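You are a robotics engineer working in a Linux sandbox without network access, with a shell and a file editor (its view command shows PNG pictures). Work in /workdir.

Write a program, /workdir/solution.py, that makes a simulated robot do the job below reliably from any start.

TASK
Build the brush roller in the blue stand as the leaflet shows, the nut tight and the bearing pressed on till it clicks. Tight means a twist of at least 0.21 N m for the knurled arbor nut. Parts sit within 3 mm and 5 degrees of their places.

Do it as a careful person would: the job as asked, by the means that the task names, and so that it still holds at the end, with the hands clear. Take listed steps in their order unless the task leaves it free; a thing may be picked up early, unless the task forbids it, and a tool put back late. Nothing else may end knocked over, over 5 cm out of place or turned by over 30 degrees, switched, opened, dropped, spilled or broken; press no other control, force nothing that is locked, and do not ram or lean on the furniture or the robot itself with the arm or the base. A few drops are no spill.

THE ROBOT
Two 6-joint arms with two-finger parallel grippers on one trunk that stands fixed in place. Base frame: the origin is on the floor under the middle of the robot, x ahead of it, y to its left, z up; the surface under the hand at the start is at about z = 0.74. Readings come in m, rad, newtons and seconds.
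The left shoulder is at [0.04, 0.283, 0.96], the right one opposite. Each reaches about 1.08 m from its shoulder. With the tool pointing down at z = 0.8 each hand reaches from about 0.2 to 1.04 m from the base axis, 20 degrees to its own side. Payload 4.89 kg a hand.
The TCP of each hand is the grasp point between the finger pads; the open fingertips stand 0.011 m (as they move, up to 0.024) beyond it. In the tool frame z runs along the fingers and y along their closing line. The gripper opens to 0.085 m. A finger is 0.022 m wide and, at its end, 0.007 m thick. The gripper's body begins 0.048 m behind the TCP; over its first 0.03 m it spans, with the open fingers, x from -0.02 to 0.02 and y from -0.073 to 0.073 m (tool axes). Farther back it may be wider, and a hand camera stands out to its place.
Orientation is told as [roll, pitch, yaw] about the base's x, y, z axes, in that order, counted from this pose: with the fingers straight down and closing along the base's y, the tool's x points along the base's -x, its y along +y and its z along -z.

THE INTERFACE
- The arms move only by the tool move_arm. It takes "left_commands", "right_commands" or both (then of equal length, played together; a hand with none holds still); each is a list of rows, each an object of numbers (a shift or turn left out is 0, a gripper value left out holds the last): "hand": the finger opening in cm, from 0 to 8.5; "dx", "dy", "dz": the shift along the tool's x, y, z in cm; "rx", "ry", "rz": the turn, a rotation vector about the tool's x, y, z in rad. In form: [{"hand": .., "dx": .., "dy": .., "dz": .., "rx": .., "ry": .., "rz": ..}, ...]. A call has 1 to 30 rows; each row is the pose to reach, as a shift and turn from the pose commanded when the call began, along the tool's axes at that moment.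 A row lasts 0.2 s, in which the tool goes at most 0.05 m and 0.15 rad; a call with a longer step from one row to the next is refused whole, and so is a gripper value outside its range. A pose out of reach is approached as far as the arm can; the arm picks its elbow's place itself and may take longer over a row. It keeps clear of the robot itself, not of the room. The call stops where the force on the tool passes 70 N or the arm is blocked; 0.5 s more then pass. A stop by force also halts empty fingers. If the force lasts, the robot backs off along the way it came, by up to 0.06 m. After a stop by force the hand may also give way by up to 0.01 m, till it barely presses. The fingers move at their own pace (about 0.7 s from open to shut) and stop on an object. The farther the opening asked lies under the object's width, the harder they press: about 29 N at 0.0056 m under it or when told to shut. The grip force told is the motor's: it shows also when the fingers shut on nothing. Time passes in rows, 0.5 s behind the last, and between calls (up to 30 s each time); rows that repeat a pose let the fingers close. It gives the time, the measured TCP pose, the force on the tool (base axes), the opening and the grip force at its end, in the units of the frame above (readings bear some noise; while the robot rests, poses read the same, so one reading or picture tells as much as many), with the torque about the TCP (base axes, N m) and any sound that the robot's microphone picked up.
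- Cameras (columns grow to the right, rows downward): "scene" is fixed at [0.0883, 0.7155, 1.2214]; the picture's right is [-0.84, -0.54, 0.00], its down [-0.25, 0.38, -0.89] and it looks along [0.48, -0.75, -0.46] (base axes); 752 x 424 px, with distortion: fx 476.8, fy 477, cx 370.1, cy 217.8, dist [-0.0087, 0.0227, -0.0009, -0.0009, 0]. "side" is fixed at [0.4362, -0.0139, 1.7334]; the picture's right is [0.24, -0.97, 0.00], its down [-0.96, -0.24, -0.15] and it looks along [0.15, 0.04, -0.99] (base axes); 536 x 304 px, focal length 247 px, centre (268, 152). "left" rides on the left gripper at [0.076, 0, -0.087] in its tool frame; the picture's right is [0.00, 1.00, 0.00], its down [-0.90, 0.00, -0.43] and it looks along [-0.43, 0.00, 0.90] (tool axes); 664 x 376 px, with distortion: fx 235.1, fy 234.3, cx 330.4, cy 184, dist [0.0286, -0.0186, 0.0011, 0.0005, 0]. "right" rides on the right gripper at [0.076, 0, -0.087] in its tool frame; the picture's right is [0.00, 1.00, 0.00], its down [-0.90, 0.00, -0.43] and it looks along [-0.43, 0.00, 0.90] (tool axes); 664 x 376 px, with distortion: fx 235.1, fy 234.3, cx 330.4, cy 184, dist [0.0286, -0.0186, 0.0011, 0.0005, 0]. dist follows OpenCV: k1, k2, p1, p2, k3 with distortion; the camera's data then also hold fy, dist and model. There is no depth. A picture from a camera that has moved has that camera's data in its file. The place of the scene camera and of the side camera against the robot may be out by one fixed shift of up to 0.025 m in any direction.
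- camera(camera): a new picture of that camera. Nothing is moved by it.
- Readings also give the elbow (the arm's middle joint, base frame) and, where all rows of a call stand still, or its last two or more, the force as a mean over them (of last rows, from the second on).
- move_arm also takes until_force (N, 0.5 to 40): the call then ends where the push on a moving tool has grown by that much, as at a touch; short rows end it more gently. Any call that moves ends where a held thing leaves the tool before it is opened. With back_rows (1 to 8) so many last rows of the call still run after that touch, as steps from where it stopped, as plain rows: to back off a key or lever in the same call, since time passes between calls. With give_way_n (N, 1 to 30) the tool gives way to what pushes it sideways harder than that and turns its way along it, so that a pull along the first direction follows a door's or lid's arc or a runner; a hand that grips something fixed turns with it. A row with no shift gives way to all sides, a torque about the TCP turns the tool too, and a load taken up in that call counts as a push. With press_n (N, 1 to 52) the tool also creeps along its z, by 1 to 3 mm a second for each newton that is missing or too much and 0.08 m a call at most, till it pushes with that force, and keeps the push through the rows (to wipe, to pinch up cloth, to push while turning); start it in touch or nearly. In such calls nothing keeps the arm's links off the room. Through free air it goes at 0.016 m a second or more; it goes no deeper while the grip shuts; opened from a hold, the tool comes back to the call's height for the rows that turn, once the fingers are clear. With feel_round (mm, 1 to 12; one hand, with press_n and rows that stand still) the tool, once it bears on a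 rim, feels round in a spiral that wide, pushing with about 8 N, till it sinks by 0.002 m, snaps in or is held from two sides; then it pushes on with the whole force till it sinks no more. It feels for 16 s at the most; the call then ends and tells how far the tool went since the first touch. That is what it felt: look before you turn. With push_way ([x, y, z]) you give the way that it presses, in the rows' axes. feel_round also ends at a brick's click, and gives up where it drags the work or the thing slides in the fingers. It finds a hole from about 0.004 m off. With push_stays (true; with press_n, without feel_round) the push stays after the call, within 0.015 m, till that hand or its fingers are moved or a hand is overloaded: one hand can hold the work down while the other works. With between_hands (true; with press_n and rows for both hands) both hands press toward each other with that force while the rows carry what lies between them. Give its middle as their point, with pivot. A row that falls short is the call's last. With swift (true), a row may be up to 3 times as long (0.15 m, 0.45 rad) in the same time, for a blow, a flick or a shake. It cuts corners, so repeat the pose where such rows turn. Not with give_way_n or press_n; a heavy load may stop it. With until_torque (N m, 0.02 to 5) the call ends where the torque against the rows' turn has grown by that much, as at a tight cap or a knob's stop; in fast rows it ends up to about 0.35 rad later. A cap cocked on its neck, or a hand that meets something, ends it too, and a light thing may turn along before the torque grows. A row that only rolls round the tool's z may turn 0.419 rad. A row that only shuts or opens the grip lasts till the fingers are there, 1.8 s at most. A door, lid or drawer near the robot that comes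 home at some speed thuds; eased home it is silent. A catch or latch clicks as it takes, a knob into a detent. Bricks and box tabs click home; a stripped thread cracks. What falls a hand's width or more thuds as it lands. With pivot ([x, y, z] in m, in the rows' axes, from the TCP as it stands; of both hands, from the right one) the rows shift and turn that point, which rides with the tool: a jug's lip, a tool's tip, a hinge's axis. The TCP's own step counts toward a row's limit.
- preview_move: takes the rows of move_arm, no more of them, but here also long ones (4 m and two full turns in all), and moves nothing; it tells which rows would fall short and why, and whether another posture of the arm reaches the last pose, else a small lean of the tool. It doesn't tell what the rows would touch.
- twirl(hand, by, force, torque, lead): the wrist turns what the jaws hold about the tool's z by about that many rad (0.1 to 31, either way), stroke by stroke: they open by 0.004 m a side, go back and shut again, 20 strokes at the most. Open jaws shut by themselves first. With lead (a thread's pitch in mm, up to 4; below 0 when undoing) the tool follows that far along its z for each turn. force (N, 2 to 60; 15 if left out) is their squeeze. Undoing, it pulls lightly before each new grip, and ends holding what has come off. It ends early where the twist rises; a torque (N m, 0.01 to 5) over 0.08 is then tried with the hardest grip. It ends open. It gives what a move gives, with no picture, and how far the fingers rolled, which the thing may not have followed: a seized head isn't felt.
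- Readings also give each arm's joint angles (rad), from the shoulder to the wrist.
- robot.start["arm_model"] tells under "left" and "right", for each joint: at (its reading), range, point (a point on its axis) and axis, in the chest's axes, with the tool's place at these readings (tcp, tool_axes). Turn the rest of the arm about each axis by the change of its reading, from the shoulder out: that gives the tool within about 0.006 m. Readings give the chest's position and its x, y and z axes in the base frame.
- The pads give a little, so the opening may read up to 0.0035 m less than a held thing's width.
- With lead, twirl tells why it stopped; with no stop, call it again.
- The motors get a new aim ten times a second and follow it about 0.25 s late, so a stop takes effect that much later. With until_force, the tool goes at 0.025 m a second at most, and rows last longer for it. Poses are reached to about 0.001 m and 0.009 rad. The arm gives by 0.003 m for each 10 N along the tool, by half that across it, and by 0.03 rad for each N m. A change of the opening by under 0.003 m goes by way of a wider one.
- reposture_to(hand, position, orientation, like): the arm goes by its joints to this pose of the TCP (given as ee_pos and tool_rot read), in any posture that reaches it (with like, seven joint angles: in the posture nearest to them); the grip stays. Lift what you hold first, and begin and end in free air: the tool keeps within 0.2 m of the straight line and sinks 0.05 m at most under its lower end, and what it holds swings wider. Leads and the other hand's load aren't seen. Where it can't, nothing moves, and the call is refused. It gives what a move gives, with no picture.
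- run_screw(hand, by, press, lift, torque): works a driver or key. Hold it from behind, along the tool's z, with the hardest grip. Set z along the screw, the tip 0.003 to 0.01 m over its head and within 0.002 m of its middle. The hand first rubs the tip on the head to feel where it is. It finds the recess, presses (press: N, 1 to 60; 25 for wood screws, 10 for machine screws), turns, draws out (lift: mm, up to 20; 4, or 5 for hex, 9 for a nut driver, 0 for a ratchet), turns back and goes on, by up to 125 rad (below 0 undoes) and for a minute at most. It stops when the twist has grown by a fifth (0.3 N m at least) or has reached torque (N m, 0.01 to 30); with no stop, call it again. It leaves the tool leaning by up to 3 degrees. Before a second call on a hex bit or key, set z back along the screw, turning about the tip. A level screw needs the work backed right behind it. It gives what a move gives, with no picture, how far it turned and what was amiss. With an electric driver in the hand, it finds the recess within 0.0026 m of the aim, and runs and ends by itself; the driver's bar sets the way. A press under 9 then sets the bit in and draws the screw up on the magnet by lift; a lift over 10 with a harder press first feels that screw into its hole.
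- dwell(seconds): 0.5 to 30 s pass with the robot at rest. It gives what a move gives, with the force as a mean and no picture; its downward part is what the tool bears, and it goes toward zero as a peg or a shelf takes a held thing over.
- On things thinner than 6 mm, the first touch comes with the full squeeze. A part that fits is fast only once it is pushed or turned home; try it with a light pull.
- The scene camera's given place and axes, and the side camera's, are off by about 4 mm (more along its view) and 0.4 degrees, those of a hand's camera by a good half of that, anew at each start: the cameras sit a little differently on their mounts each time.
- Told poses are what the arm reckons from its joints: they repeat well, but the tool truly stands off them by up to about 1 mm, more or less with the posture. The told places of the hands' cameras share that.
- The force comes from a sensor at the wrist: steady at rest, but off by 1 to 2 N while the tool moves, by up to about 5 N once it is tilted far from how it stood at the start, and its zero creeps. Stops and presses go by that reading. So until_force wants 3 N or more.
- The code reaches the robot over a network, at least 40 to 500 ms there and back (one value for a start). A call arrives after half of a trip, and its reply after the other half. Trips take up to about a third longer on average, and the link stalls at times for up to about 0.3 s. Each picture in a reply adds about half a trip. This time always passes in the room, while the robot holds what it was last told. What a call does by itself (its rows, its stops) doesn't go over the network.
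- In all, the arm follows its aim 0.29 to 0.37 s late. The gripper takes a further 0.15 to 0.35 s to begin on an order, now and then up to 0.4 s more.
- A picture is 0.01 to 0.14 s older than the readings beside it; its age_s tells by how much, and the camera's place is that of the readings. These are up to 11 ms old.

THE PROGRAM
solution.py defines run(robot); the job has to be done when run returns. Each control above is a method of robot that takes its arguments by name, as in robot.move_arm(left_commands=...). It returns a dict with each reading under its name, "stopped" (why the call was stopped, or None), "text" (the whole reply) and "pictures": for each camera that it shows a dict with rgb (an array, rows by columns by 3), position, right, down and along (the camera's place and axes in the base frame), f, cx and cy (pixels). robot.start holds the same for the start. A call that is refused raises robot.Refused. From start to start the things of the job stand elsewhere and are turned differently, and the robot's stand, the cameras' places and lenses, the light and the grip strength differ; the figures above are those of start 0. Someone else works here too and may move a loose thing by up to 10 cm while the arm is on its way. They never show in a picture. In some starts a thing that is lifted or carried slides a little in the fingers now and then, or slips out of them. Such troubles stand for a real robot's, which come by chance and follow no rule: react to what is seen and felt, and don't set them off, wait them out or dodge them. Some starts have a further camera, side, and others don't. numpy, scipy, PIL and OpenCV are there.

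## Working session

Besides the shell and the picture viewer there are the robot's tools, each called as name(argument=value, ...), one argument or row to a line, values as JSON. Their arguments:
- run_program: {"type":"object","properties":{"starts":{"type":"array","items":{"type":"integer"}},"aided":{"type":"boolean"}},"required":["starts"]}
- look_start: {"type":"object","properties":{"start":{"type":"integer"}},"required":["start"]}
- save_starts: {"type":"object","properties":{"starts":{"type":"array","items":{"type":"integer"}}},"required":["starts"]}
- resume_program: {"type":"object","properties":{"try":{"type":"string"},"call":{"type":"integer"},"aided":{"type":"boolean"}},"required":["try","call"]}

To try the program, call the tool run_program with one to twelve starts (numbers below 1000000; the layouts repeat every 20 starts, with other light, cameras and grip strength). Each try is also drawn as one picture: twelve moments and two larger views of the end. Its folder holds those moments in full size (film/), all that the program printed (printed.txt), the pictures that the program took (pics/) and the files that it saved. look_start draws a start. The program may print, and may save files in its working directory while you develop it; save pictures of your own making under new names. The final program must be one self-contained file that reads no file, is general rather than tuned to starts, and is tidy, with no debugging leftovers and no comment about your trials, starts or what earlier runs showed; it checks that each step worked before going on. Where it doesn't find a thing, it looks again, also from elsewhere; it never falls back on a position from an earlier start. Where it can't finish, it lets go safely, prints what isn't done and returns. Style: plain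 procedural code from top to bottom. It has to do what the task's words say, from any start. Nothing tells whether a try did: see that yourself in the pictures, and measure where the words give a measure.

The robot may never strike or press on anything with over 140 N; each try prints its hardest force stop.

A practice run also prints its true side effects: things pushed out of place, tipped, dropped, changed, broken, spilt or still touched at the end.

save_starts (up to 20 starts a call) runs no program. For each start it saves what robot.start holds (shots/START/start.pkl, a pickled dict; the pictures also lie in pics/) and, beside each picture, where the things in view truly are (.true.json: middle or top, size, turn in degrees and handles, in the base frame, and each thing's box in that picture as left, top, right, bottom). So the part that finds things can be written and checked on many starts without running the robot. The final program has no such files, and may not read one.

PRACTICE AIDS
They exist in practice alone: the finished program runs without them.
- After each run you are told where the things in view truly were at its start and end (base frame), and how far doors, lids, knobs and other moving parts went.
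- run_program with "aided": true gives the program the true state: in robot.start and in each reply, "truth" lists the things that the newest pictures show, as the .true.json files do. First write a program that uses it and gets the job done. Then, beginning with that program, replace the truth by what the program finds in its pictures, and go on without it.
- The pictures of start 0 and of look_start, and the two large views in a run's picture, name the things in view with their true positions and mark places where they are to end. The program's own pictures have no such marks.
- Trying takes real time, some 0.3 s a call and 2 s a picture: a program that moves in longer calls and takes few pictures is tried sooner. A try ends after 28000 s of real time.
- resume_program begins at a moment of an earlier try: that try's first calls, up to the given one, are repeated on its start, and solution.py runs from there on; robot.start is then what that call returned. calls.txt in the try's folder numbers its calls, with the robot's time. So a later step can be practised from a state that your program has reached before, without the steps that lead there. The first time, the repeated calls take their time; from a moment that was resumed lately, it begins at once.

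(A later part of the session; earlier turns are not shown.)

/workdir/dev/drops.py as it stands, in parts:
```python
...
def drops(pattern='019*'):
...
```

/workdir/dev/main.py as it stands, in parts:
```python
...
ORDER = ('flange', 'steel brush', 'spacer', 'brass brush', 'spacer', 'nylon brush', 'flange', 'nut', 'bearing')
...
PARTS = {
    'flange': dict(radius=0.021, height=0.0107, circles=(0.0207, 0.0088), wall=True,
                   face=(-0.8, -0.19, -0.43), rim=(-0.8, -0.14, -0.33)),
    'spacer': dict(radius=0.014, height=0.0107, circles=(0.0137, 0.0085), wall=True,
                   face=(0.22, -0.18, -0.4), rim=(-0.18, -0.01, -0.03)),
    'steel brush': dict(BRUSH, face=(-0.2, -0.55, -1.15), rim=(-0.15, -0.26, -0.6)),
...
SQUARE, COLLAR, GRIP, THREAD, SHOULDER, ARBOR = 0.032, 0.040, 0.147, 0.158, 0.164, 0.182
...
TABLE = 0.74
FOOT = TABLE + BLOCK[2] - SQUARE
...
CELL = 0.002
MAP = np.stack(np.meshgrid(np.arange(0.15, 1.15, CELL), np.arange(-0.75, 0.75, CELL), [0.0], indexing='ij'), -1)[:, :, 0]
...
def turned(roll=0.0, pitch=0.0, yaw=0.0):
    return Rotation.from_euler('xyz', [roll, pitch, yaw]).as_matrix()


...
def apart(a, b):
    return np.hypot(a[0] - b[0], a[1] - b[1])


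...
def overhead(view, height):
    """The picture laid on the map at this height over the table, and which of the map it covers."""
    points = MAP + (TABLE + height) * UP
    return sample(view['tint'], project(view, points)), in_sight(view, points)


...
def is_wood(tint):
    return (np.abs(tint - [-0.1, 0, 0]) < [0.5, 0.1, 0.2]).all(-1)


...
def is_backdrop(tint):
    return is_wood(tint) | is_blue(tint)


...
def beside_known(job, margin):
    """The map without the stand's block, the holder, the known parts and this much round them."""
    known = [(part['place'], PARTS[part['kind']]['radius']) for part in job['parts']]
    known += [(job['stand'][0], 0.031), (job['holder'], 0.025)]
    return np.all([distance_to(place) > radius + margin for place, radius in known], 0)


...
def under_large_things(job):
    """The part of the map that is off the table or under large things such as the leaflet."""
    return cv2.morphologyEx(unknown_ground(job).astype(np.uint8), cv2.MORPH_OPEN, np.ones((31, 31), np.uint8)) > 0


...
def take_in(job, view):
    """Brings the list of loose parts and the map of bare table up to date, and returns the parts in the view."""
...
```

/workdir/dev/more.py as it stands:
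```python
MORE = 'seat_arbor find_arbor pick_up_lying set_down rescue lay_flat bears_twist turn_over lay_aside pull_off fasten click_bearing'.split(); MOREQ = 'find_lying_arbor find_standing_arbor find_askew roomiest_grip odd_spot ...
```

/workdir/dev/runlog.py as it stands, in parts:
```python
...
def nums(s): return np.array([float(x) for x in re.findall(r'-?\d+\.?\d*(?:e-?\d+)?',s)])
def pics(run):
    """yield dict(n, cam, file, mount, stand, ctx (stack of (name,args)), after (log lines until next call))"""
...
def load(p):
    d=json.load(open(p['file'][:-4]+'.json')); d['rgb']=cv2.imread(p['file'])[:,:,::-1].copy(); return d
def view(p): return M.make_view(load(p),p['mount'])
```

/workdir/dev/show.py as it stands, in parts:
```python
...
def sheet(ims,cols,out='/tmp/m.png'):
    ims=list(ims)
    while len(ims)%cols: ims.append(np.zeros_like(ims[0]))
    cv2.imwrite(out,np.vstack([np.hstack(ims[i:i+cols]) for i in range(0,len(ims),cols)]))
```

View /workdir/runs/025_start103/film.png

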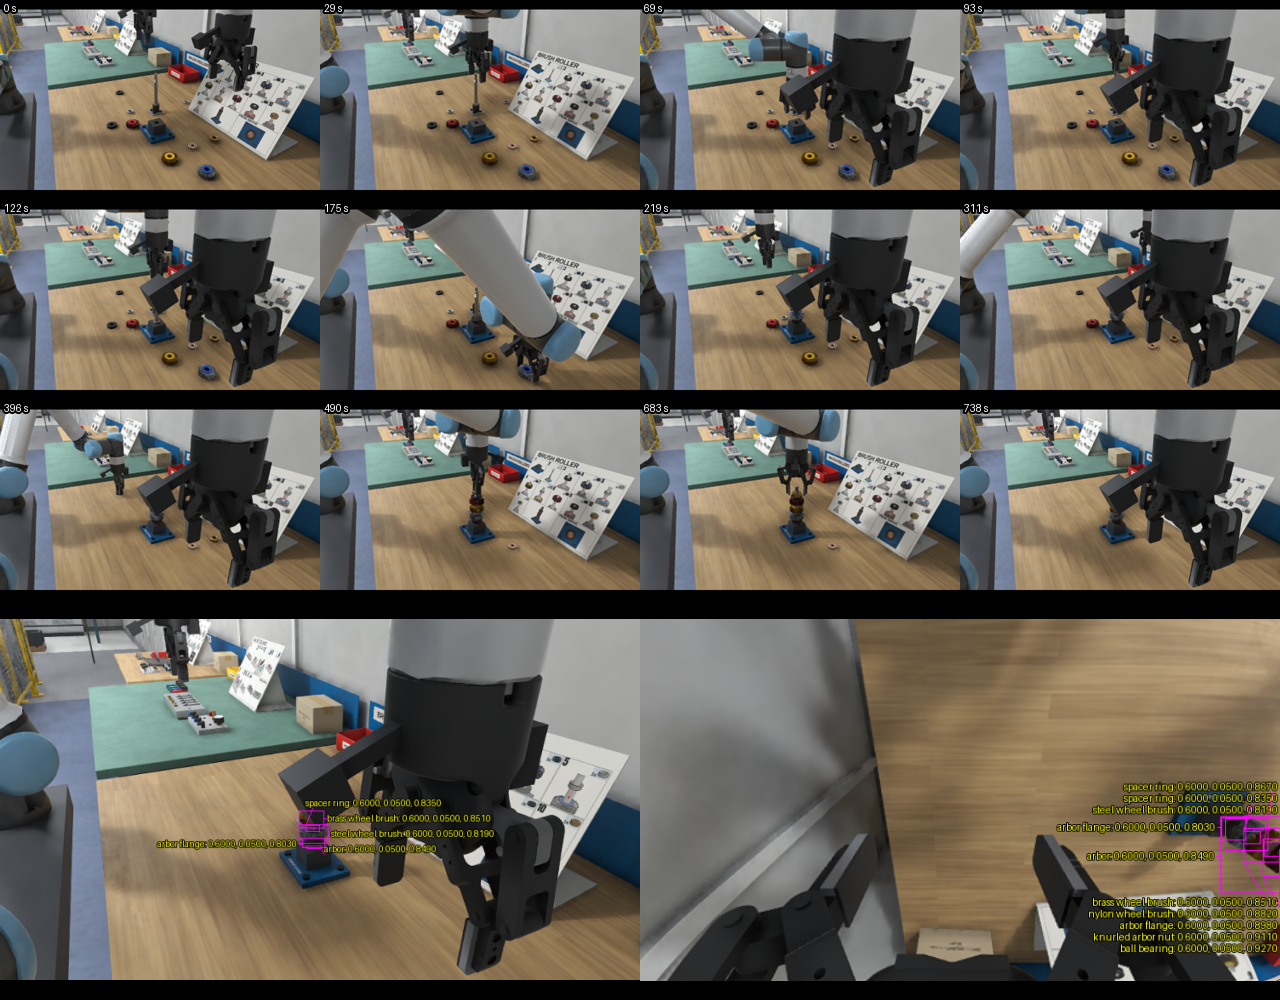

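```bash
cd /workdir && ls runs/025_start103 && cat runs/025_start103/printed.txt && tail -40 runs/025_start103/calls.txt | cut -c1-200; cat dev/drops.py; cat dev/show.py
```

```text
calls.txt
film
film.png
pics
printed.txt
solution.py
The brush roller is built.
321 652.1 s move_arm
322 653.7 s move_arm
323 655.3 s move_arm
324 657.0 s move_arm
325 658.6 s move_arm
326 660.3 s move_arm
327 661.9 s move_arm
328 663.5 s move_arm
329 665.4 s move_arm
330 667.1 s move_arm
331 683.1 s twirl
332 685.8 s move_arm
333 687.3 s move_arm
334 688.9 s move_arm
335 691.0 s move_arm
336 691.4 s camera
337 693.9 s move_arm
338 694.2 s camera
339 696.8 s move_arm
340 699.1 s move_arm
341 699.5 s camera
342 703.0 s move_arm
343 703.4 s camera
344 705.8 s move_arm
345 708.3 s move_arm
346 710.3 s move_arm
347 710.7 s camera
348 713.2 s move_arm
349 716.9 s move_arm
350 718.7 s move_arm
351 720.1 s move_arm
352 722.3 s move_arm
353 722.6 s camera
354 725.0 s move_arm
355 728.6 s move_arm
356 730.6 s move_arm
357 731.9 s move_arm
358 733.3 s move_arm
359 733.7 s camera
360 737.5 s move_arm
import sys; sys.path.insert(0,'/workdir/dev')
from runlog import *
def drops(pattern='019*'):
    for path in sorted(glob.glob('/workdir/runs/'+pattern)):
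        run=path.split('/')[-1]; L=open(path+'/log.txt').read().split('\n'); P={p['n']:p for p in pics(run)}
        for i,l in enumerate(L):
            if ' DROP ' in l:
                m=re.search(r'DROP (.*?) (slow|holder|carry) stack (\S+) stand \[(.*?)\] R\[(.*?)\] holder \[(.*?)\]',l)
                key=m[1].split()[0]; T=None; ps=[]
                for k in L[i+1:]:
                    if 'DROPEND' in k: break
                    t=re.search(r'TRUTH (.*?) \[(.*?)\] yaw \S+ tilt (\S+)',k)
                    if t and key in t[1]: T=(nums(t[2]),float(t[3]))
                    n=re.search(r'#(\d+) PIC',k)
                    if n: ps.append(P[int(n[1])])
                if T: yield dict(run=run,kind=m[1],mode=m[2],stack=float(m[3]),stand=nums(m[4])/1000,yaw=np.radians(nums(m[5])[2]),holder=nums(m[6])/1000,centre=T[0],tilt=T[1],pics=ps)
import cv2,numpy as np
def overlay(project,view,rgb,pts,half=60,scale=5,centre=None,text=''):
    u=project(view,pts); c=np.round(u.reshape(-1,2).mean(0) if centre is None else centre).astype(int)
    hx,hy=(half,half) if np.isscalar(half) else half
    im=cv2.copyMakeBorder(rgb,300,300,300,300,0)[c[1]+300-hy:c[1]+300+hy,c[0]+300-hx:c[0]+300+hx]
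    im=cv2.resize(im,None,fx=scale,fy=scale,interpolation=cv2.INTER_CUBIC)[:,:,::-1].copy()
    for l in (u-(c-[hx,hy])+.5)*scale-.5:
        for q in l[::2]: cv2.circle(im,tuple(np.round(q).astype(int)),0 if scale<4 else 1,(0,255,0),-1)
    cv2.putText(im,text,(3,12),0,.4,(0,255,255),1)
    return im
def sheet(ims,cols,out='/tmp/m.png'):
    ims=list(ims)
    while len(ims)%cols: ims.append(np.zeros_like(ims[0]))
    cv2.imwrite(out,np.vstack([np.hstack(ims[i:i+cols]) for i in range(0,len(ims),cols)]))
```

```bash
cd /workdir && ls shots | head -50 | tr '\n' ' '; ls shots/3 shots/3/pics; python3 - <<'E'
import json,glob
d=json.load(open(glob.glob('/workdir/shots/3/pics/*scene*.true.json')[0]))
print(json.dumps(d)[:1800])
E
```

```text
0 1 10 11 12 13 14 15 16 17 18 19 2 20 21 22 23 24 25 26 27 28 29 3 30 31 32 33 34 35 36 37 38 39 4 5 6 7 8 9 shots/3:
pics
start.pkl

shots/3/pics:
000_left.json
000_left.png
000_left.true.json
000_right.json
000_right.png
000_right.true.json
000_scene.json
000_scene.png
000_scene.true.json
000_side.json
000_side.png
000_side.true.json
{"time_s": 0.0, "things": [{"name": "arbor", "centre": [0.67, 0.21, 0.839], "size": [0.028, 0.028, 0.182], "yaw": -78.0, "tilt": 0, "foot_top_z": [0.748, 0.93], "box": [280, 161, 296, 246]}, {"name": "arbor flange", "centre": [0.451, 0.173, 0.745], "size": [0.042, 0.042, 0.011], "yaw": 88.0, "tilt": 0, "foot_top_z": [0.74, 0.751], "box": [397, 266, 422, 283]}, {"name": "steel wheel brush", "centre": [0.646, -0.219, 0.75], "size": [0.055, 0.055, 0.021], "yaw": 69.0, "tilt": 0, "foot_top_z": [0.74, 0.761], "box": [375, 181, 397, 195]}, {"name": "spacer ring", "centre": [0.559, 0.253, 0.745], "size": [0.028, 0.028, 0.011], "yaw": 158.0, "tilt": 0, "foot_top_z": [0.74, 0.751], "box": [324, 277, 342, 290]}, {"name":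 "brass wheel brush", "centre": [0.57, -0.116, 0.75], "size": [0.055, 0.055, 0.021], "yaw": 49.0, "tilt": 0, "foot_top_z": [0.74, 0.761], "box": [388, 199, 412, 214]}, {"name": "spacer ring", "centre": [0.847, 0.23, 0.745], "size": [0.028, 0.028, 0.011], "yaw": -86.0, "tilt": 0, "foot_top_z": [0.74, 0.751], "box": [197, 241, 212, 253]}, {"name": "nylon wheel brush", "centre": [0.531, 0.14, 0.75], "size": [0.055, 0.055, 0.021], "yaw": -103.0, "tilt": 0, "foot_top_z": [0.74, 0.761], "box": [359, 244, 389, 266]}, {"name": "arbor flange", "centre": [0.576, 0.484, 0.745], "size": [0.042, 0.042, 0.011], "yaw": 55.0, "tilt": 0, "foot_top_z": [0.74, 0.751], "box": [224, 350, 258, 377]}, {"name": "knurled arbor nut", "centre": [0.777, -0.086, 0.747], "size": [0.033, 0.033, 0.014], "yaw": -66.0, "tilt": 0, "foot_top_z": [0.74, 0.754], "box": [308, 194, 322, 204]}, {"name": "ball bearing", "centre": [0.679, -0.087, 0.745], "size": [0.032, 0.032, 0.01], "yaw": 21.0, "tilt": 0, "foot_top_z": [0.74, 0.75], "box": [345, 201, 359, 209]}]}
```

```bash
cd /workdir && python3 - <<'E'
import cv2,numpy as np,glob,json
ims=[]
for s in range(20):
    best=None
    im=cv2.imread(f'/workdir/shots/{s}/pics/000_scene.png')
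    ims.append(cv2.putText(cv2.resize(im,(376,212)),str(s),(5,20),0,.7,(0,255,255),2))
cv2.imwrite('/tmp/m.png',np.vstack([np.hstack(ims[i:i+4]) for i in range(0,20,4)]))
E
```

```text
(no output)
```

View /tmp/m.png

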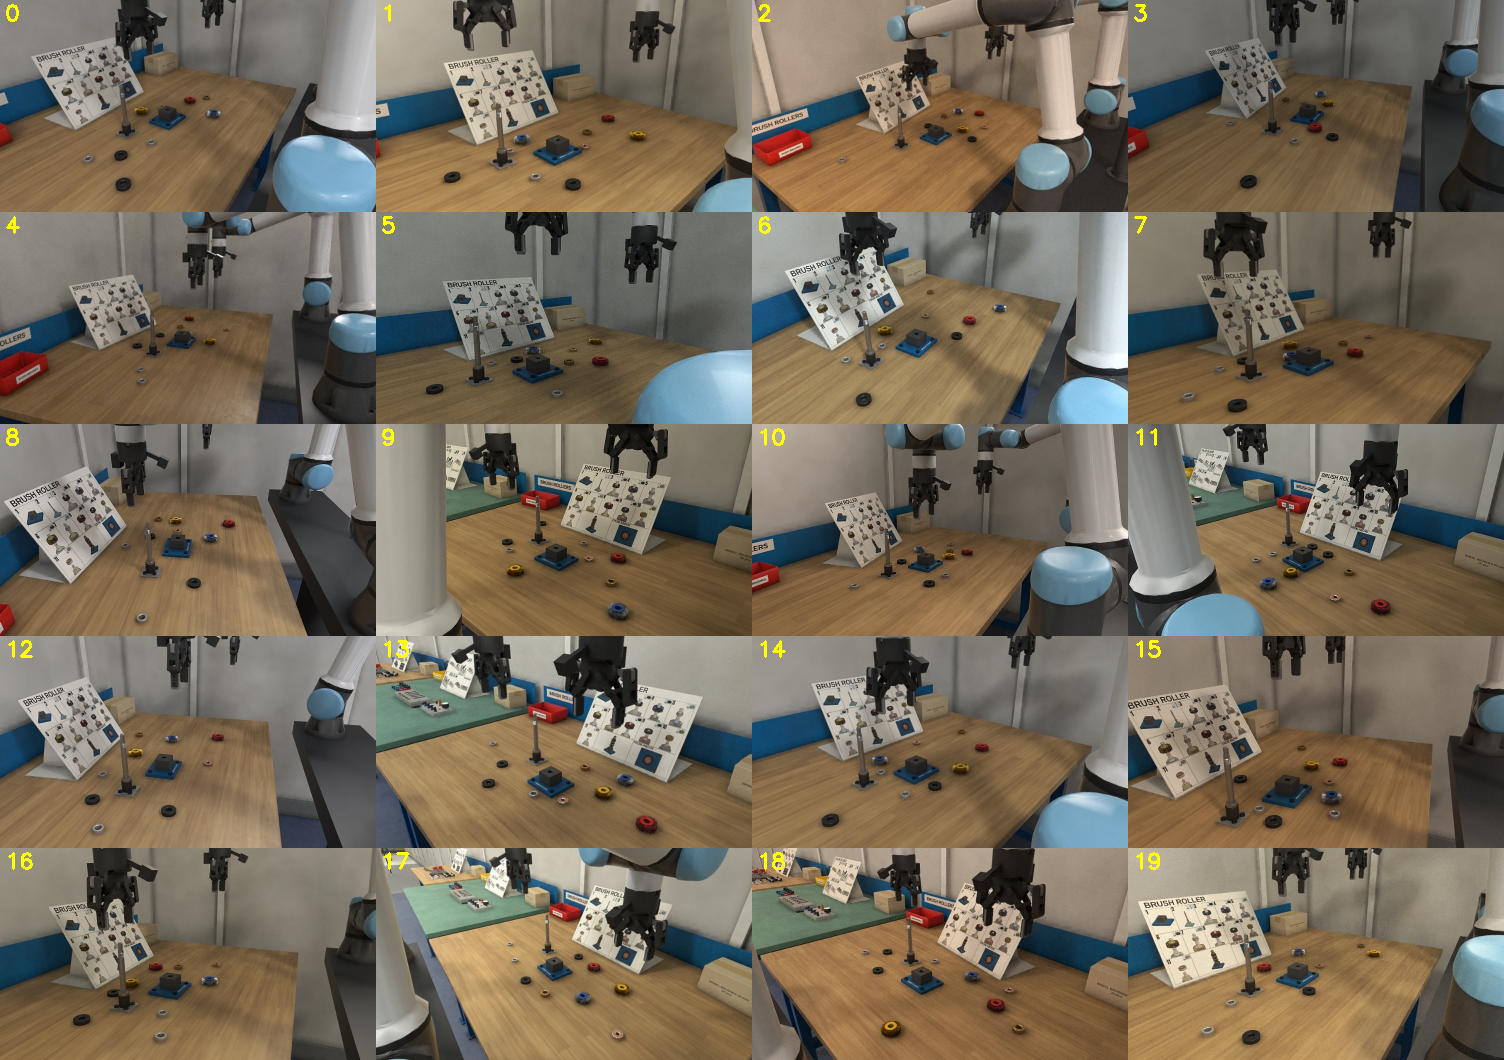

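```bash
cd /workdir && python3 - <<'E'
import cv2,numpy as np
c={0:(90,85),1:(125,95),2:(145,95),3:(125,85),4:(120,105),5:(120,105),6:(90,75),7:(120,100),8:(65,100),9:(235,85),10:(110,105),11:(225,85),12:(70,85),13:(260,95),14:(115,80),15:(70,105),16:(100,100),17:(245,85),18:(235,85),19:(80,90)}
ims=[]
for s in range(20):
    im=cv2.imread(f'/workdir/shots/{s}/pics/000_scene.png'); k=im.shape[1]/376
    x,y=int(c[s][0]*k),int(c[s][1]*im.shape[0]/212)
    im=cv2.copyMakeBorder(im,200,200,200,200,0)[y+200-100:y+200+100,x+200-130:x+200+130]
    im=np.clip(im.astype(float)*215/np.percentile(im,97),0,255).astype(np.uint8)
    ims.append(cv2.putText(cv2.resize(im,None,fx=1.5,fy=1.5,interpolation=cv2.INTER_CUBIC),str(s),(5,20),0,.7,(0,255,255),2))
cv2.imwrite('/tmp/m.png',np.vstack([np.hstack(ims[i:i+5]) for i in range(0,20,5)]))
E
```

```text
(no output)
```

View /tmp/m.png

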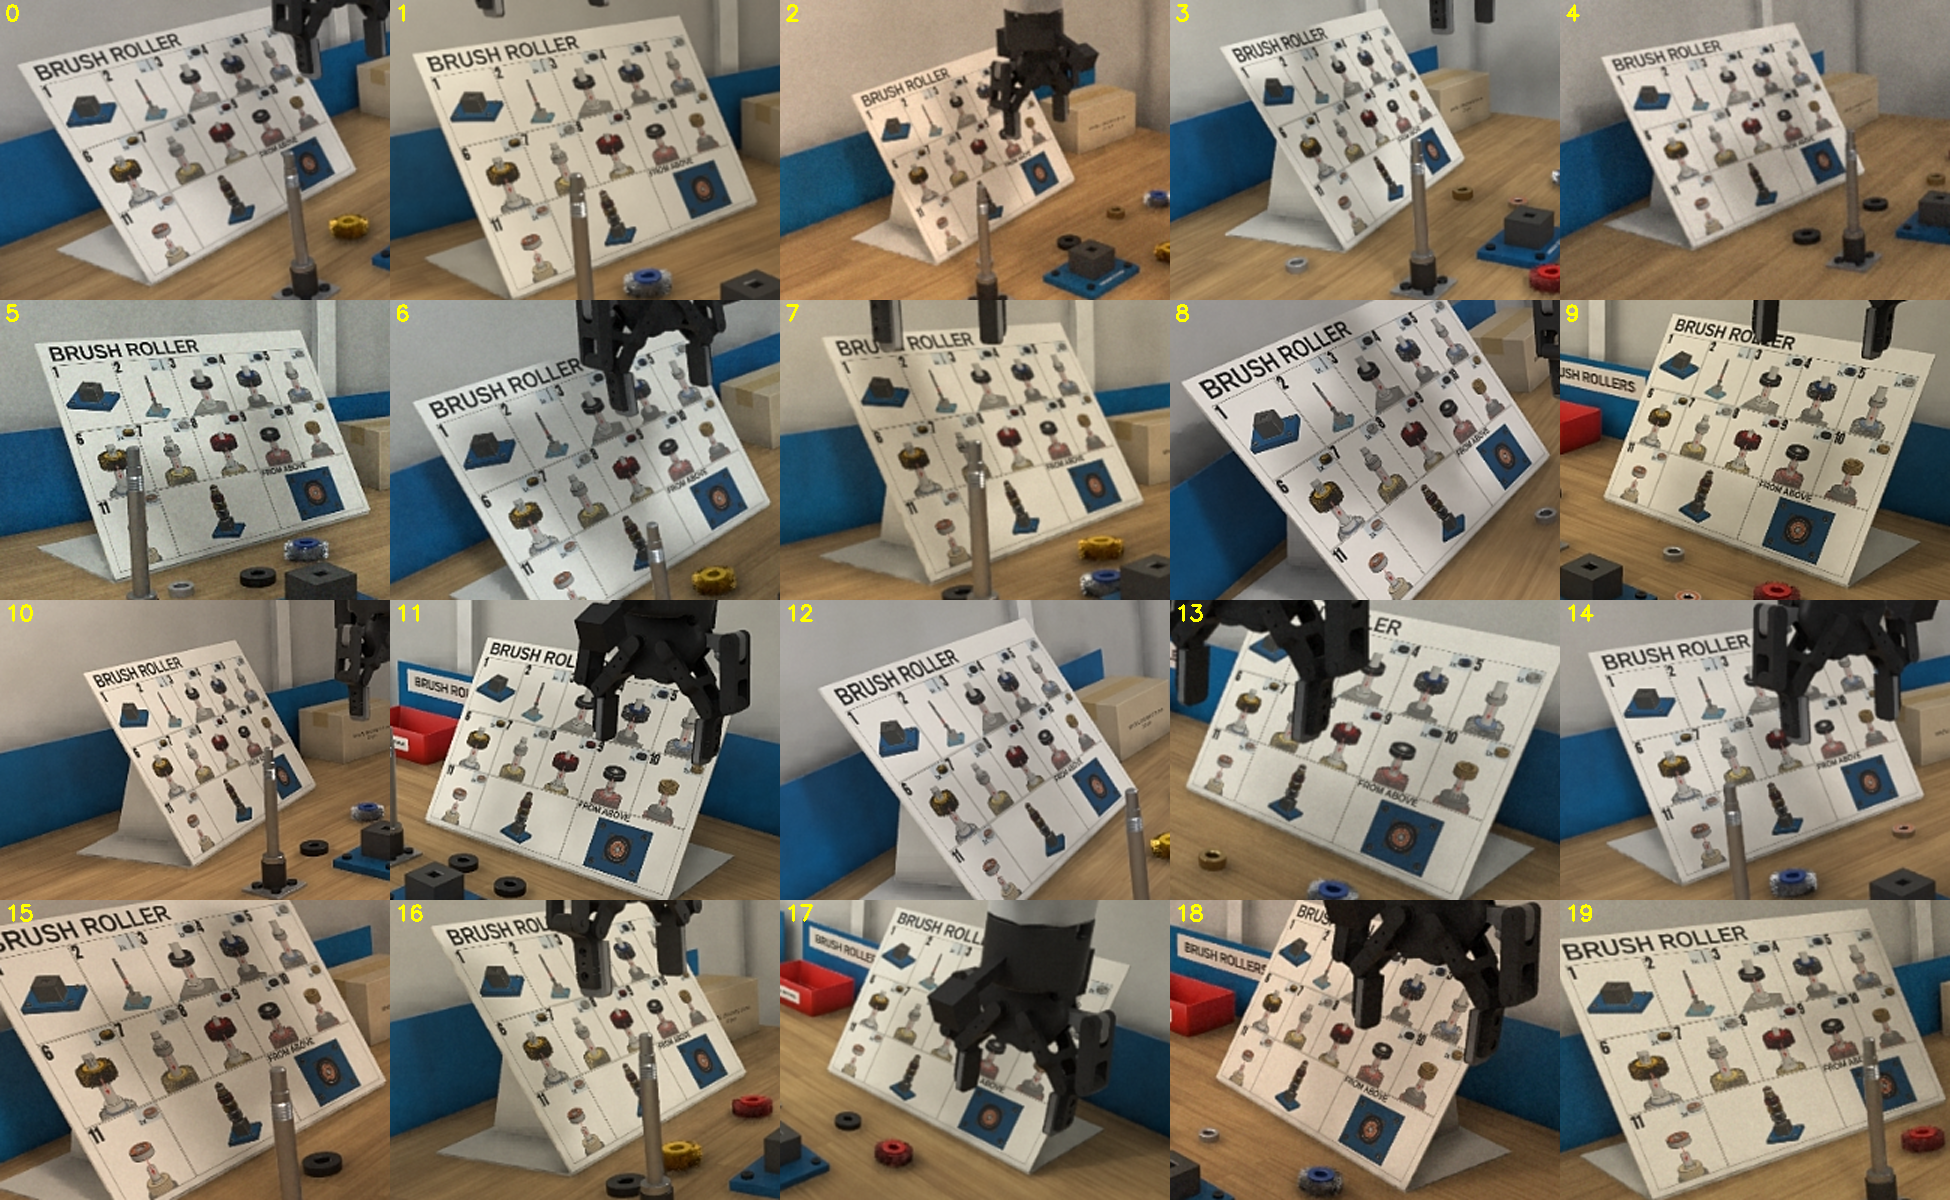

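```bash
cd /workdir && grep -c odd_spots runs/02[0-2]*/log.txt | grep -v ':0'; grep -nE 'DROP|odd_spots|find_askew|lay_flat|rescue|roomiest|fetch' runs/022_start60/log.txt | cut -c1-260 | tail -40
```

```text
runs/022_start60/log.txt:2
runs/022_start61/log.txt:2
runs/022_start64/log.txt:2
runs/022_start70/log.txt:3
runs/022_start71/log.txt:1
114: 102.7    fetch (flange)
132: 117.3    fetch -> left
137: 126.7      DROP flange holder [698.4 182.1 820. ] stand [600.8  50.7 740. ] R[ 0.   0.  -0.1] holder [669.  210.8 748. ]
149: 135.4    fetch (flange)
168: 151.3    fetch -> left
197: 169.4    fetch (steel brush)
216: 187.4    fetch -> right
221: 197.8      DROP steel brush holder [665.3 188.8 820. ] stand [600.2  50.1 740. ] R[ 0.   0.  -0.1] holder [669.  210.8 748. ]
233: 206.3    fetch (steel brush)
253: 228.1    fetch -> left
282: 246.8    fetch (spacer)
300: 260.2    fetch -> left
329: 279.7    fetch (brass brush)
348: 295.2    fetch -> left
377: 313.6    fetch (spacer)
396: 327.4    fetch -> left
424: 346.4    fetch (nylon brush)
443: 364.3    fetch -> right
448: 374.8      DROP nylon brush holder [707.9 234.9 820. ] stand [600.2  50.1 740. ] R[ 0.   0.  -0.1] holder [669.  210.8 748. ]
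460: 384.0    fetch (nylon brush)
493: 415.5    fetch -> left
521: 433.6    fetch (flange)
539: 448.7    fetch -> left
546: 459.0      DROP flange plate [577.5 111.6 850. ] stand [600.8  50.7 740. ] R[ 0.   0.  -0.1] holder [669.  210.8 748. ]
566: 471.5    fetch (flange)
628: 537.2      odd_spots (flange (. . . . . . . . . . . . . . . .)) -> ([892. -98. 752.] [864. 288. 752.] [ 986. -384.  752.] [1048. -386.  752.] [ 976. -532.  752.])
629: 537.2      rescue (flange ([892. -98. 752.] [864. 288. 752.] [ 986. -384.  752.] [1048. -386.  752.] [ 976. -532.  752.]))
641: 556.4        find_askew ((. . . .) flange) -> ([880.2 -89.8 747.7] [968.2  79.1 237.4])
642: 556.4        lay_flat (flange [880.2 -89.8 747.7] [968.2  79.1 237.4])
644: 566.0          roomiest_grip (flange [880.2 -89.8 747.7]) -> ([870.9 -90.9 761.3] R[-180.    34.4 -172.9] 0.0492)
710: 652.2      odd_spots (flange (. . . . . . . . . . . . . . . .)) -> ([1054. -386.  752.] [898. -96. 752.] [866. 288. 752.] [ 986. -384.  752.] [ 976. -534.  752.])
711: 652.2      rescue (flange ([1054. -386.  752.] [898. -96. 752.] [866. 288. 752.] [ 986. -384.  752.] [ 976. -534.  752.]))
733: 675.4        find_askew ((. . . .) flange) -> ([884.9 -81.1 753.5] [957.9  78.9 276.1])
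734: 675.4        lay_flat (flange [884.9 -81.1 753.5] [957.9  78.9 276.1])
736: 685.2          roomiest_grip (flange [884.9 -81.1 753.5]) -> ([875.6 -81.4 767.1] R[-180.    34.4 -178.1] 0.04801)
```

```bash
cd /workdir && grep -n -m1 -A28 'odd_spots' runs/022_start60/log.txt | cut -c1-220; cat dev/resume.py
```

```text
628: 537.2      odd_spots (flange (. . . . . . . . . . . . . . . .)) -> ([892. -98. 752.] [864. 288. 752.] [ 986. -384.  752.] [1048. -386.  752.] [ 976. -532.  752.])
629- 537.2      rescue (flange ([892. -98. 752.] [864. 288. 752.] [ 986. -384.  752.] [1048. -386.  752.] [ 976. -532.  752.]))
630- 537.2        survey (((0.912 -0.168 0.985 0) (1.012 -0.168 0.985 0) (1.012 -0.028 0.985 0) (0.912 -0.028 0.985 0)))
631- 546.8          #302 move_ l [ 449.8  450.3 1059.8] [0.1 0.1 0.1] F [ 0.   0.4 -0.4] Tz 0.03 w 85.0 0.1  
632- 551.0          #303 move_ r [ 888.6 -174.7  983.8] [ 0.   0.2 -0.1] F [-0.1  0.9 -0.5] Tz 0.0 w 85.0 0.1  
633- 551.0          #304 PIC right
634- 553.3          #305 move_ r [ 895.1 -198.3  984.6] [ 0.   0.2 -0.2] F [ 0.9  0.7 -0.2] Tz 0.01 w 85.0 0.0  
635- 553.3          #306 PIC right
636- 555.0          #307 move_ r [859.1 -91.4 984.5] [-0.1  0.2 -0.2] F [ 0.8  0.3 -0.2] Tz -0.02 w 85.0 0.0  
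637- 555.0          #308 PIC right
638- 556.4          #309 move_ r [844.6 -58.6 984.6] [-0.1  0.   0.2] F [1.2 0.6 0.2] Tz -0.02 w 85.0 0.0  
639- 556.4          #310 PIC right
640- 556.4        survey -> (. . . .)
641- 556.4        find_askew ((. . . .) flange) -> ([880.2 -89.8 747.7] [968.2  79.1 237.4])
642- 556.4        lay_flat (flange [880.2 -89.8 747.7] [968.2  79.1 237.4])
643- 566.0          #311 move_ r [861.6 -97.5 984.7] [0.  0.  0.2] F [-0.1  0.7  0. ] Tz -0.02 w 54.2 0.1  
644- 566.0          roomiest_grip (flange [880.2 -89.8 747.7]) -> ([870.9 -90.9 761.3] R[-180.    34.4 -172.9] 0.0492)
645- 568.0          #312 move_ r [ 718.7 -109.5  984.6] [ -0.2 -34.4   7.3] F [1.4 1.  0. ] Tz -0.02 w 54.2 0.0  
646- 574.3          #313 move_ r [ 795.  -100.2  873. ] [ -0.2 -34.3   7.3] F [ 0.6  1.8 -0.3] Tz -0.09 w 54.2 0.0 {'until_force': 5} 
647- 580.7          #314 move_ r [867.2 -90.7 769. ] [ -0.1 -34.4   7.3] F [ 1.3  1.4 -0.2] Tz -0.07 w 54.2 0.0 {'until_force': 5} stopped in row 29 (right hand): the force on the tool changed by as much as was asked; th
648- 581.9          #315 move_ r [865.7 -91.4 772. ] [  0.  -34.5   7.3] F [ 1.1  1.6 -0.3] Tz -0.09 w 54.2 0.2  
649- 584.0          #316 move_ r [865.8 -91.4 772.1] [  0.  -34.5   7.3] F [1.4 1.5 0.1] Tz -0.09 w 0.0 35.8  
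650- 590.2          #317 move_ r [ 718.7 -110.4  984.8] [  0.  -34.6   7.3] F [ 0.3  1.5 -0.9] Tz -0.09 w 53.8 0.0  
651- 590.2      survey (((0.5 -0.22 1.06 0) (0.74 -0.2 1.06 0.2) (0.5 0.28 1.06 0) (0.74 0.28 1.06 0.2)))
652- 592.3        #318 move_ r [ 499.4 -219.5 1059.8] [ 0.   0.  -0.1] F [-0.1  0.1  0. ] Tz -0.01 w 85.0 0.1  
653- 592.3        #319 PIC right
654- 594.7        #320 move_ r [ 739.5 -200.  1059.9] [  0.1 -11.5  -0.1] F [0.2 0.4 0.3] Tz -0.01 w 85.0 0.1  
655- 594.7        #321 PIC right
656- 597.6        #322 move_ r [ 449.7 -450.4 1059.8] [0.1 0.  0.2] F [ 0.5  0.9 -0.3] Tz -0.01 w 85.0 0.0  
"""usage: resume.py RUN NRINGS_ON EXPFILE -> solution.py with job state from the run's log"""
import sys,re; sys.path.insert(0,'/workdir/dev')
from runlog import nums
run,n,exp=sys.argv[1],int(sys.argv[2]),sys.argv[3]
L=open(f'/workdir/runs/{run}/log.txt').read().split('\n'); S={}
for l in L:
    m=re.search(r'calibrate \((\w+)\)',l)
    if m: cam=m[1]
    if 'fit_mount' in l:
        v=re.findall(r'\[([^\]]*)\]',l.split('->')[1]); S[cam]=(list(map(float,nums(v[0])/1000)),list(map(float,nums(v[1])/1000))); yaw=float(nums(v[2])[2])
    if 'confirm_arbor ->' in l and 'holder' not in S and 'None' not in l: S['holder']=list(map(float,nums(l.split('->')[1])/1000))
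pre=f'''

def resumed(robot, look_round=True):
    S = {S!r}
    arms = [dict(robot=robot, name=name, side=side, reply=robot.start, rest=np.array([0.45, 0.45 * side, 1.06]), mount=np.array(S[name][0]), stand=np.array(S[name][1]), load=None, parked=False, clicked=False)
            for name, side in (('left', 1), ('right', -1))]
    for arm in arms:
        arm['place'], arm['frame'] = measured_pose(arm)
    job = dict(arms=arms, parts=[], stack=FOOT + COLLAR + sum(PARTS[k]['height'] for k in ORDER[:{n}]), holder=np.array(S['holder']),
               stand=(arms[0]['stand'], turned(yaw=np.radians({yaw}))), bare=np.zeros(MAP.shape[:2], bool))
    if look_round:
        for view in survey(job, LOOKOUTS[0]): take_in(job, view)
    return job
'''
open('/workdir/solution.py','w').write(open('/workdir/dev/main.py').read()+pre+open(exp).read()+'\n'+open('/workdir/dev/more.py').read()+open('/workdir/dev/debug.py').read())
```

```bash
cd /workdir && cat > dev/cases.py <<'E'
import sys,pickle; sys.path.insert(0,'/workdir/dev')
from drops import *
from main import *
from multiprocessing import Pool
NAMES={'flange':'arbor flange','spacer':'spacer ring','nut':'knurled arbor nut','bearing':'ball bearing','steel brush':'steel wheel','brass brush':'brass wheel','nylon brush':'nylon wheel'}
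def build(c):
    job=dict(stand=(c['stand'],turned(yaw=c['yaw'])),holder=c['holder'],stack=c['stack'],parts=[],bare=np.zeros(MAP.shape[:2],bool))
    for p in c['first']:
        tint,seen=overhead(view(p),0.0); job['bare']|=is_wood(tint)&seen
    for p in c['pics']: take_in(job,view(p))
    c['job']=job; return c
def cases():
    out=[]
    for d in drops():
        c=d['centre']; kind=d['kind']
        odd=min(d['tilt'],180-d['tilt'])>3 or c[2]-TABLE>PARTS[kind]['height']/2+0.002
        if odd and c[2]>0.7: d['first']=list(pics(d['run']))[:4]; d['close']=[]; out.append(d)
    for path in sorted(glob.glob('/workdir/runs/022*')):
        run=path.split('/')[-1]; L=open(path+'/log.txt').read().split('\n'); P={p['n']:p for p in pics(run)}
        ps=[]; n_on=0; T={}
        for i,l in enumerate(L):
            if re.search(r'put_on -> ',l): n_on+=1
            if re.search(r' fetch \(',l): ps=[]
            m=re.search(r'DROP (.*?) (plate|holder) \[.*?\] stand \[(.*?)\] R\[(.*?)\] holder \[(.*?)\]',l)
            if m: D=m; T=None
            t=re.search(r'TRUTH (.*?) \[(.*?)\] yaw \S+ tilt (\S+)',l)
            if t and 'D' in dir() and NAMES[D[1]] in t[1] and apart(nums(t[2]),nums(D[3])/1000)>0.01: T=(nums(t[2]),float(t[3]))
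            n=re.search(r'#(\d+) PIC',l)
            if n: ps.append(P[int(n[1])])
            if 'odd_spots' in l:
                close=[]
                for k in L[i+1:]:
                    if 'LOOK' in k or 'survey (((0.5 -0.22' in k or 'fetch ->' in k: break
                    n=re.search(r'#(\d+) PIC',k)
                    if n: close.append(P[int(n[1])])
                out.append(dict(run=run,kind=D[1],stack=FOOT+COLLAR+sum(PARTS[k]['height'] for k in ORDER[:n_on]),stand=nums(D[3])/1000,yaw=np.radians(nums(D[4])[2]),holder=nums(D[5])/1000,centre=T[0],tilt=T[1],pics=ps[-16:],first=list(P.values())[:4],close=close))
    return out
if __name__=='__main__':
    C=Pool(4).map(build,cases()); pickle.dump(C,open('/tmp/cases.pkl','wb'))
    for c in C: print(c['run'],c['kind'],c['centre'],c['tilt'],len(c['pics']),len(c['close']),[p['kind'] for p in c['job']['parts'] if apart(p['place'],c['centre'])<0.02])
E
nproc; time python3 dev/cases.py
```

```text
2
019_start80 spacer [0.645 0.059 0.757] 0.0 4 0 []
019_start81 spacer [0.664 0.168 0.752] 38.0 4 0 []
019_start81 spacer [0.709 0.223 0.749] 15.0 4 0 ['spacer']
019_start82 bearing [0.695 0.1   0.757] 0.0 4 0 []
019_start84 spacer [0.744 0.25  0.754] 90.0 4 0 []
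019_start84 nylon brush [1.052 0.387 0.767] 90.0 4 0 []
019_start90 spacer [0.689 0.069 0.748] 12.0 4 0 ['spacer']
019_start92 spacer [0.892 0.06  0.754] 90.0 4 0 []
019_start92 spacer [0.739 0.136 0.75 ] 0.0 4 0 []
019_start92 brass brush [ 0.717 -0.077  0.763] 5.0 4 0 ['brass brush']
019_start92 nylon brush [ 0.906 -0.027  0.765] 137.0 4 0 ['nylon brush']
019_start94 spacer [0.693 0.1   0.757] 0.0 4 0 []
019_start94 nut [0.737 0.08  0.754] 150.0 4 0 ['nut']
019_start96 brass brush [0.874 0.008 0.765] 44.0 4 0 ['brass brush']
019_start96 nut [ 0.713 -0.054  0.768] 174.0 4 0 ['nut']
022_start60 flange [0.578 0.119 0.761] 90.0 16 4 []
022_start60 flange [0.578 0.119 0.761] 90.0 16 8 []
022_start61 spacer [0.665 0.159 0.757] 0.0 16 4 []
022_start61 spacer [0.665 0.159 0.757] 0.0 16 4 []
022_start64 spacer [0.696 0.    0.97 ] 0.0 16 16 []
022_start64 spacer [0.696 0.    0.97 ] 0.0 16 4 []
022_start70 brass brush [ 0.697 -0.05   0.982] 13.0 16 7 []
022_start70 spacer [ 0.561 -0.092  0.754] 90.0 16 16 []
022_start70 spacer [ 0.561 -0.092  0.754] 90.0 16 16 []
022_start71 spacer [0.646 0.    0.969] 1.0 16 7 []
real	2m14.137s
user	4m1.449s
sys	0m18.812s
```

```bash
cd /workdir && for s in 64 70 71; do echo == $s; grep -nE 'DROP|odd_spots|find_askew|TRUTH (spacer|brass)' runs/022_start$s/log.txt | cut -c1-200 | awk '/DROP/{d=1} d' | grep -B6 -A6 -E 'odd_spots' ; done
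```

```text
== 64
290: 262.0         TRUTH spacer ring [0.796, 0.239, 0.754] yaw -155.0 tilt 90 [0.737, 0.771]
315: 279.4             TRUTH spacer ring [0.696, 0.0, 0.97] yaw -104.0 tilt 0 [0.965, 0.976]
331: 295.9           TRUTH spacer ring [0.65, 0.0, 0.835] yaw -102.0 tilt 0 [0.83, 0.841]
364: 319.2             TRUTH brass wheel brush [0.696, 0.0, 0.977] yaw -92.0 tilt 0 [0.967, 0.988]
381: 335.4           TRUTH brass wheel brush [0.65, 0.001, 0.851] yaw -91.0 tilt 0 [0.841, 0.862]
382: 335.4           TRUTH spacer ring [0.65, 0.001, 0.835] yaw -102.0 tilt 0 [0.83, 0.841]
450: 400.2      odd_spots (spacer (. . . . . . . . . . . . . . . .)) -> ([796. 240. 752.] [1064. -432.  752.] [1026. -442.  752.] [ 882. -204.  752.] [1018. -570.  752.])
462: 416.1        find_askew ((. . . .) spacer) -> None
484: 442.6        find_askew ((. . . .) spacer) -> None
495: 456.7        find_askew ((. . . .) spacer) -> ([ 878.8 -198.9  746.2] [ 967.4 -197.8  158.3])
565: 553.5      odd_spots (spacer (. . . . . . . . . . . . . . . .)) -> ([796. 240. 752.] [1062. -430.  752.] [1028. -428.  752.] [1018. -584.  752.] [ 888. -206.  752.])
577: 569.5        find_askew ((. . . .) spacer) -> ([795.4 239.9 758.6] [-410.7  908.4   78.2])
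== 70
284: 238.5             TRUTH spacer ring [0.697, -0.049, 0.969] yaw 162.0 tilt 0 [0.964, 0.975]
301: 255.7           TRUTH spacer ring [0.65, -0.05, 0.835] yaw 177.0 tilt 0 [0.83, 0.841]
333: 284.0      DROP brass brush plate [ 616.6 -110.3  830. ] stand [650.5 -51.  740. ] R[0.  0.  0.1] holder [718.  110.3 748. ]
343: 293.0         TRUTH brass wheel brush [0.616, -0.137, 0.755] yaw 159.0 tilt 13 [0.737, 0.773]
396: 331.1             TRUTH brass wheel brush [0.697, -0.05, 0.982] yaw 70.0 tilt 13 [0.964, 1.001]
412: 345.9           TRUTH brass wheel brush [0.65, -0.05, 0.851] yaw 71.0 tilt 0 [0.841, 0.862]
480: 410.6      odd_spots (spacer (. . . . . . . . . . . . . . . .)) -> ([740.  78. 752.] [1018. -626.  752.] [1028. -480.  752.] [1020. -594.  752.] [874. 104. 752.])
492: 426.7        find_askew ((. . . .) spacer) -> ([737.4  82.9 751.7] [119.7 -39.9 992. ])
515: 488.6           TRUTH spacer ring [0.471, 0.45, 0.745] yaw -158.0 tilt 0 [0.74, 0.751]
537: 512.2      DROP spacer plate [594.8 -92.2 830. ] stand [650.2 -49.9 740. ] R[0.  0.  0.1] holder [718.  110.3 748. ]
547: 520.8         TRUTH spacer ring [0.561, -0.092, 0.754] yaw -90.0 tilt 90 [0.734, 0.774]
618: 593.4      odd_spots (spacer (. . . . . . . . . . . . . . . .)) -> ([1018. -624.  752.] [1030. -480.  752.] [1024. -566.  752.] [874. 104. 752.] [562. -92. 752.])
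631: 610.4        find_askew ((. . .) spacer) -> None
642: 622.3        find_askew ((. . . .) spacer) -> None
653: 637.1        find_askew ((. . . .) spacer) -> None
665: 656.4        find_askew ((. . . .) spacer) -> ([870.9  97.4 747.5] [958.7 236.7 157.8])
737: 762.7      odd_spots (spacer (. . . . . . . . . . . . . . . .)) -> ([1020. -622.  752.] [1030. -478.  752.] [1020. -596.  752.] [888. 108. 752.] [1024. -548.  752.])
750: 780.6        find_askew ((. . .) spacer) -> None
761: 793.2        find_askew ((. . . .) spacer) -> None
772: 808.2        find_askew ((. . . .) spacer) -> None
784: 827.9        find_askew ((. . . .) spacer) -> ([886.6  91.  747.3] [954.3 224.  197.8])
== 71
234: 198.1      DROP spacer plate [548.   28.4 830. ] stand [599.4   0.9 740. ] R[0.  0.  0.1] holder [667.2 160.8 748. ]
244: 207.2         TRUTH spacer ring [0.544, 0.027, 0.754] yaw 88.0 tilt 49 [0.739, 0.768]
277: 225.4             TRUTH spacer ring [0.646, 0.0, 0.969] yaw -105.0 tilt 1 [0.963, 0.974]
293: 241.7           TRUTH spacer ring [0.6, 0.0, 0.835] yaw -104.0 tilt 0 [0.83, 0.841]
324: 261.5             TRUTH brass wheel brush [0.646, 0.0, 0.978] yaw 118.0 tilt 0 [0.967, 0.988]
340: 277.4           TRUTH brass wheel brush [0.6, 0.0, 0.851] yaw 121.0 tilt 0 [0.841, 0.862]
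409: 339.8      odd_spots (spacer (. . . . . . . . . . . . . . . .)) -> ([544.  28. 752.] [1004. -624.  752.] [ 818. -190.  752.] [ 968. -588.  752.] [794. 206. 752.])
423: 361.6        find_askew ((. . . .) spacer) -> ([544.3  27.3 755.4] [-770.7    0.   637.2])
444: 424.6           TRUTH spacer ring [0.47, 0.45, 0.745] yaw 84.0 tilt 0 [0.74, 0.751]
465: 438.9             TRUTH spacer ring [0.647, 0.0, 0.968] yaw 84.0 tilt 1 [0.963, 0.974]
481: 455.5           TRUTH spacer ring [0.6, 0.0, 0.867] yaw 81.0 tilt 0 [0.862, 0.872]
512: 483.3      DROP nylon brush holder [666.1 175.2 820. ] stand [599.1   0.3 740. ] R[0.  0.  0.1] holder [667.2 160.8 748. ]
646: 586.1        DROP nut plate [543.9   3.7 850. ] stand [599.1   0.3 740. ] R[0.  0.  0.1] holder [667.2 160.8 748. ]
```

```bash
cd /workdir && cat > dev/fixcases.py <<'E'
import sys,pickle; sys.path.insert(0,'/workdir/dev')
from main import *
from runlog import view
C=pickle.load(open('/tmp/cases.pkl','rb'))
for c in C:
    if c['run']=='022_start64': c['centre'],c['tilt']=np.array([.796,.239,.754]),90
    if c['run']=='022_start71': c['centre'],c['tilt']=np.array([.544,.027,.754]),49
    if c['run']=='022_start70' and c['kind']!='spacer': c['kind'],c['centre'],c['tilt']='spacer',np.array([.739,.08,.751]),0
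    V=[view(p) for p in c['pics']]
    c['maps']=[(t.astype(np.float16),s) for t,s in (overhead(v,0.012) for v in V)]
    c['eyes']=[v['eye'] for v in V]
pickle.dump(C,open('/tmp/cases2.pkl','wb'))
E
python3 dev/fixcases.py && cat > dev/t_odd2.py <<'E'
import sys,pickle; sys.path.insert(0,'/workdir/dev')
from main import *
from show import sheet
C=pickle.load(open('/tmp/cases2.pkl','rb'))
ims=[]
for c in [C[i] for i in (4,5,7,15,17,19,22,24)]:
    job=c['job']
    n=sum(1*s for t,s in c['maps']); odd=sum(1.0*(~is_backdrop(t.astype(np.float32))&s) for t,s in c['maps'])/np.maximum(n,1)
    im=np.stack([odd*255]*3,-1)
    im[...,0][under_large_things(job)]=160; im[...,1][n==0]=70
    im[...,2][~beside_known(job,0.003)]*=0.3
    im=np.ascontiguousarray(im.astype(np.uint8))
    i,j=((c['centre'][:2]-MAP[0,0,:2])/CELL).astype(int)
    cv2.circle(im,(j,i),22,(0,0,255),1)
    ims.append(cv2.putText(np.ascontiguousarray(im[::-1,::-1]),c['run']+c['kind'],(5,490),0,.6,(0,255,255),1))
sheet(ims,2)
E
python3 dev/t_odd2.py
```

```text
(no output)
```

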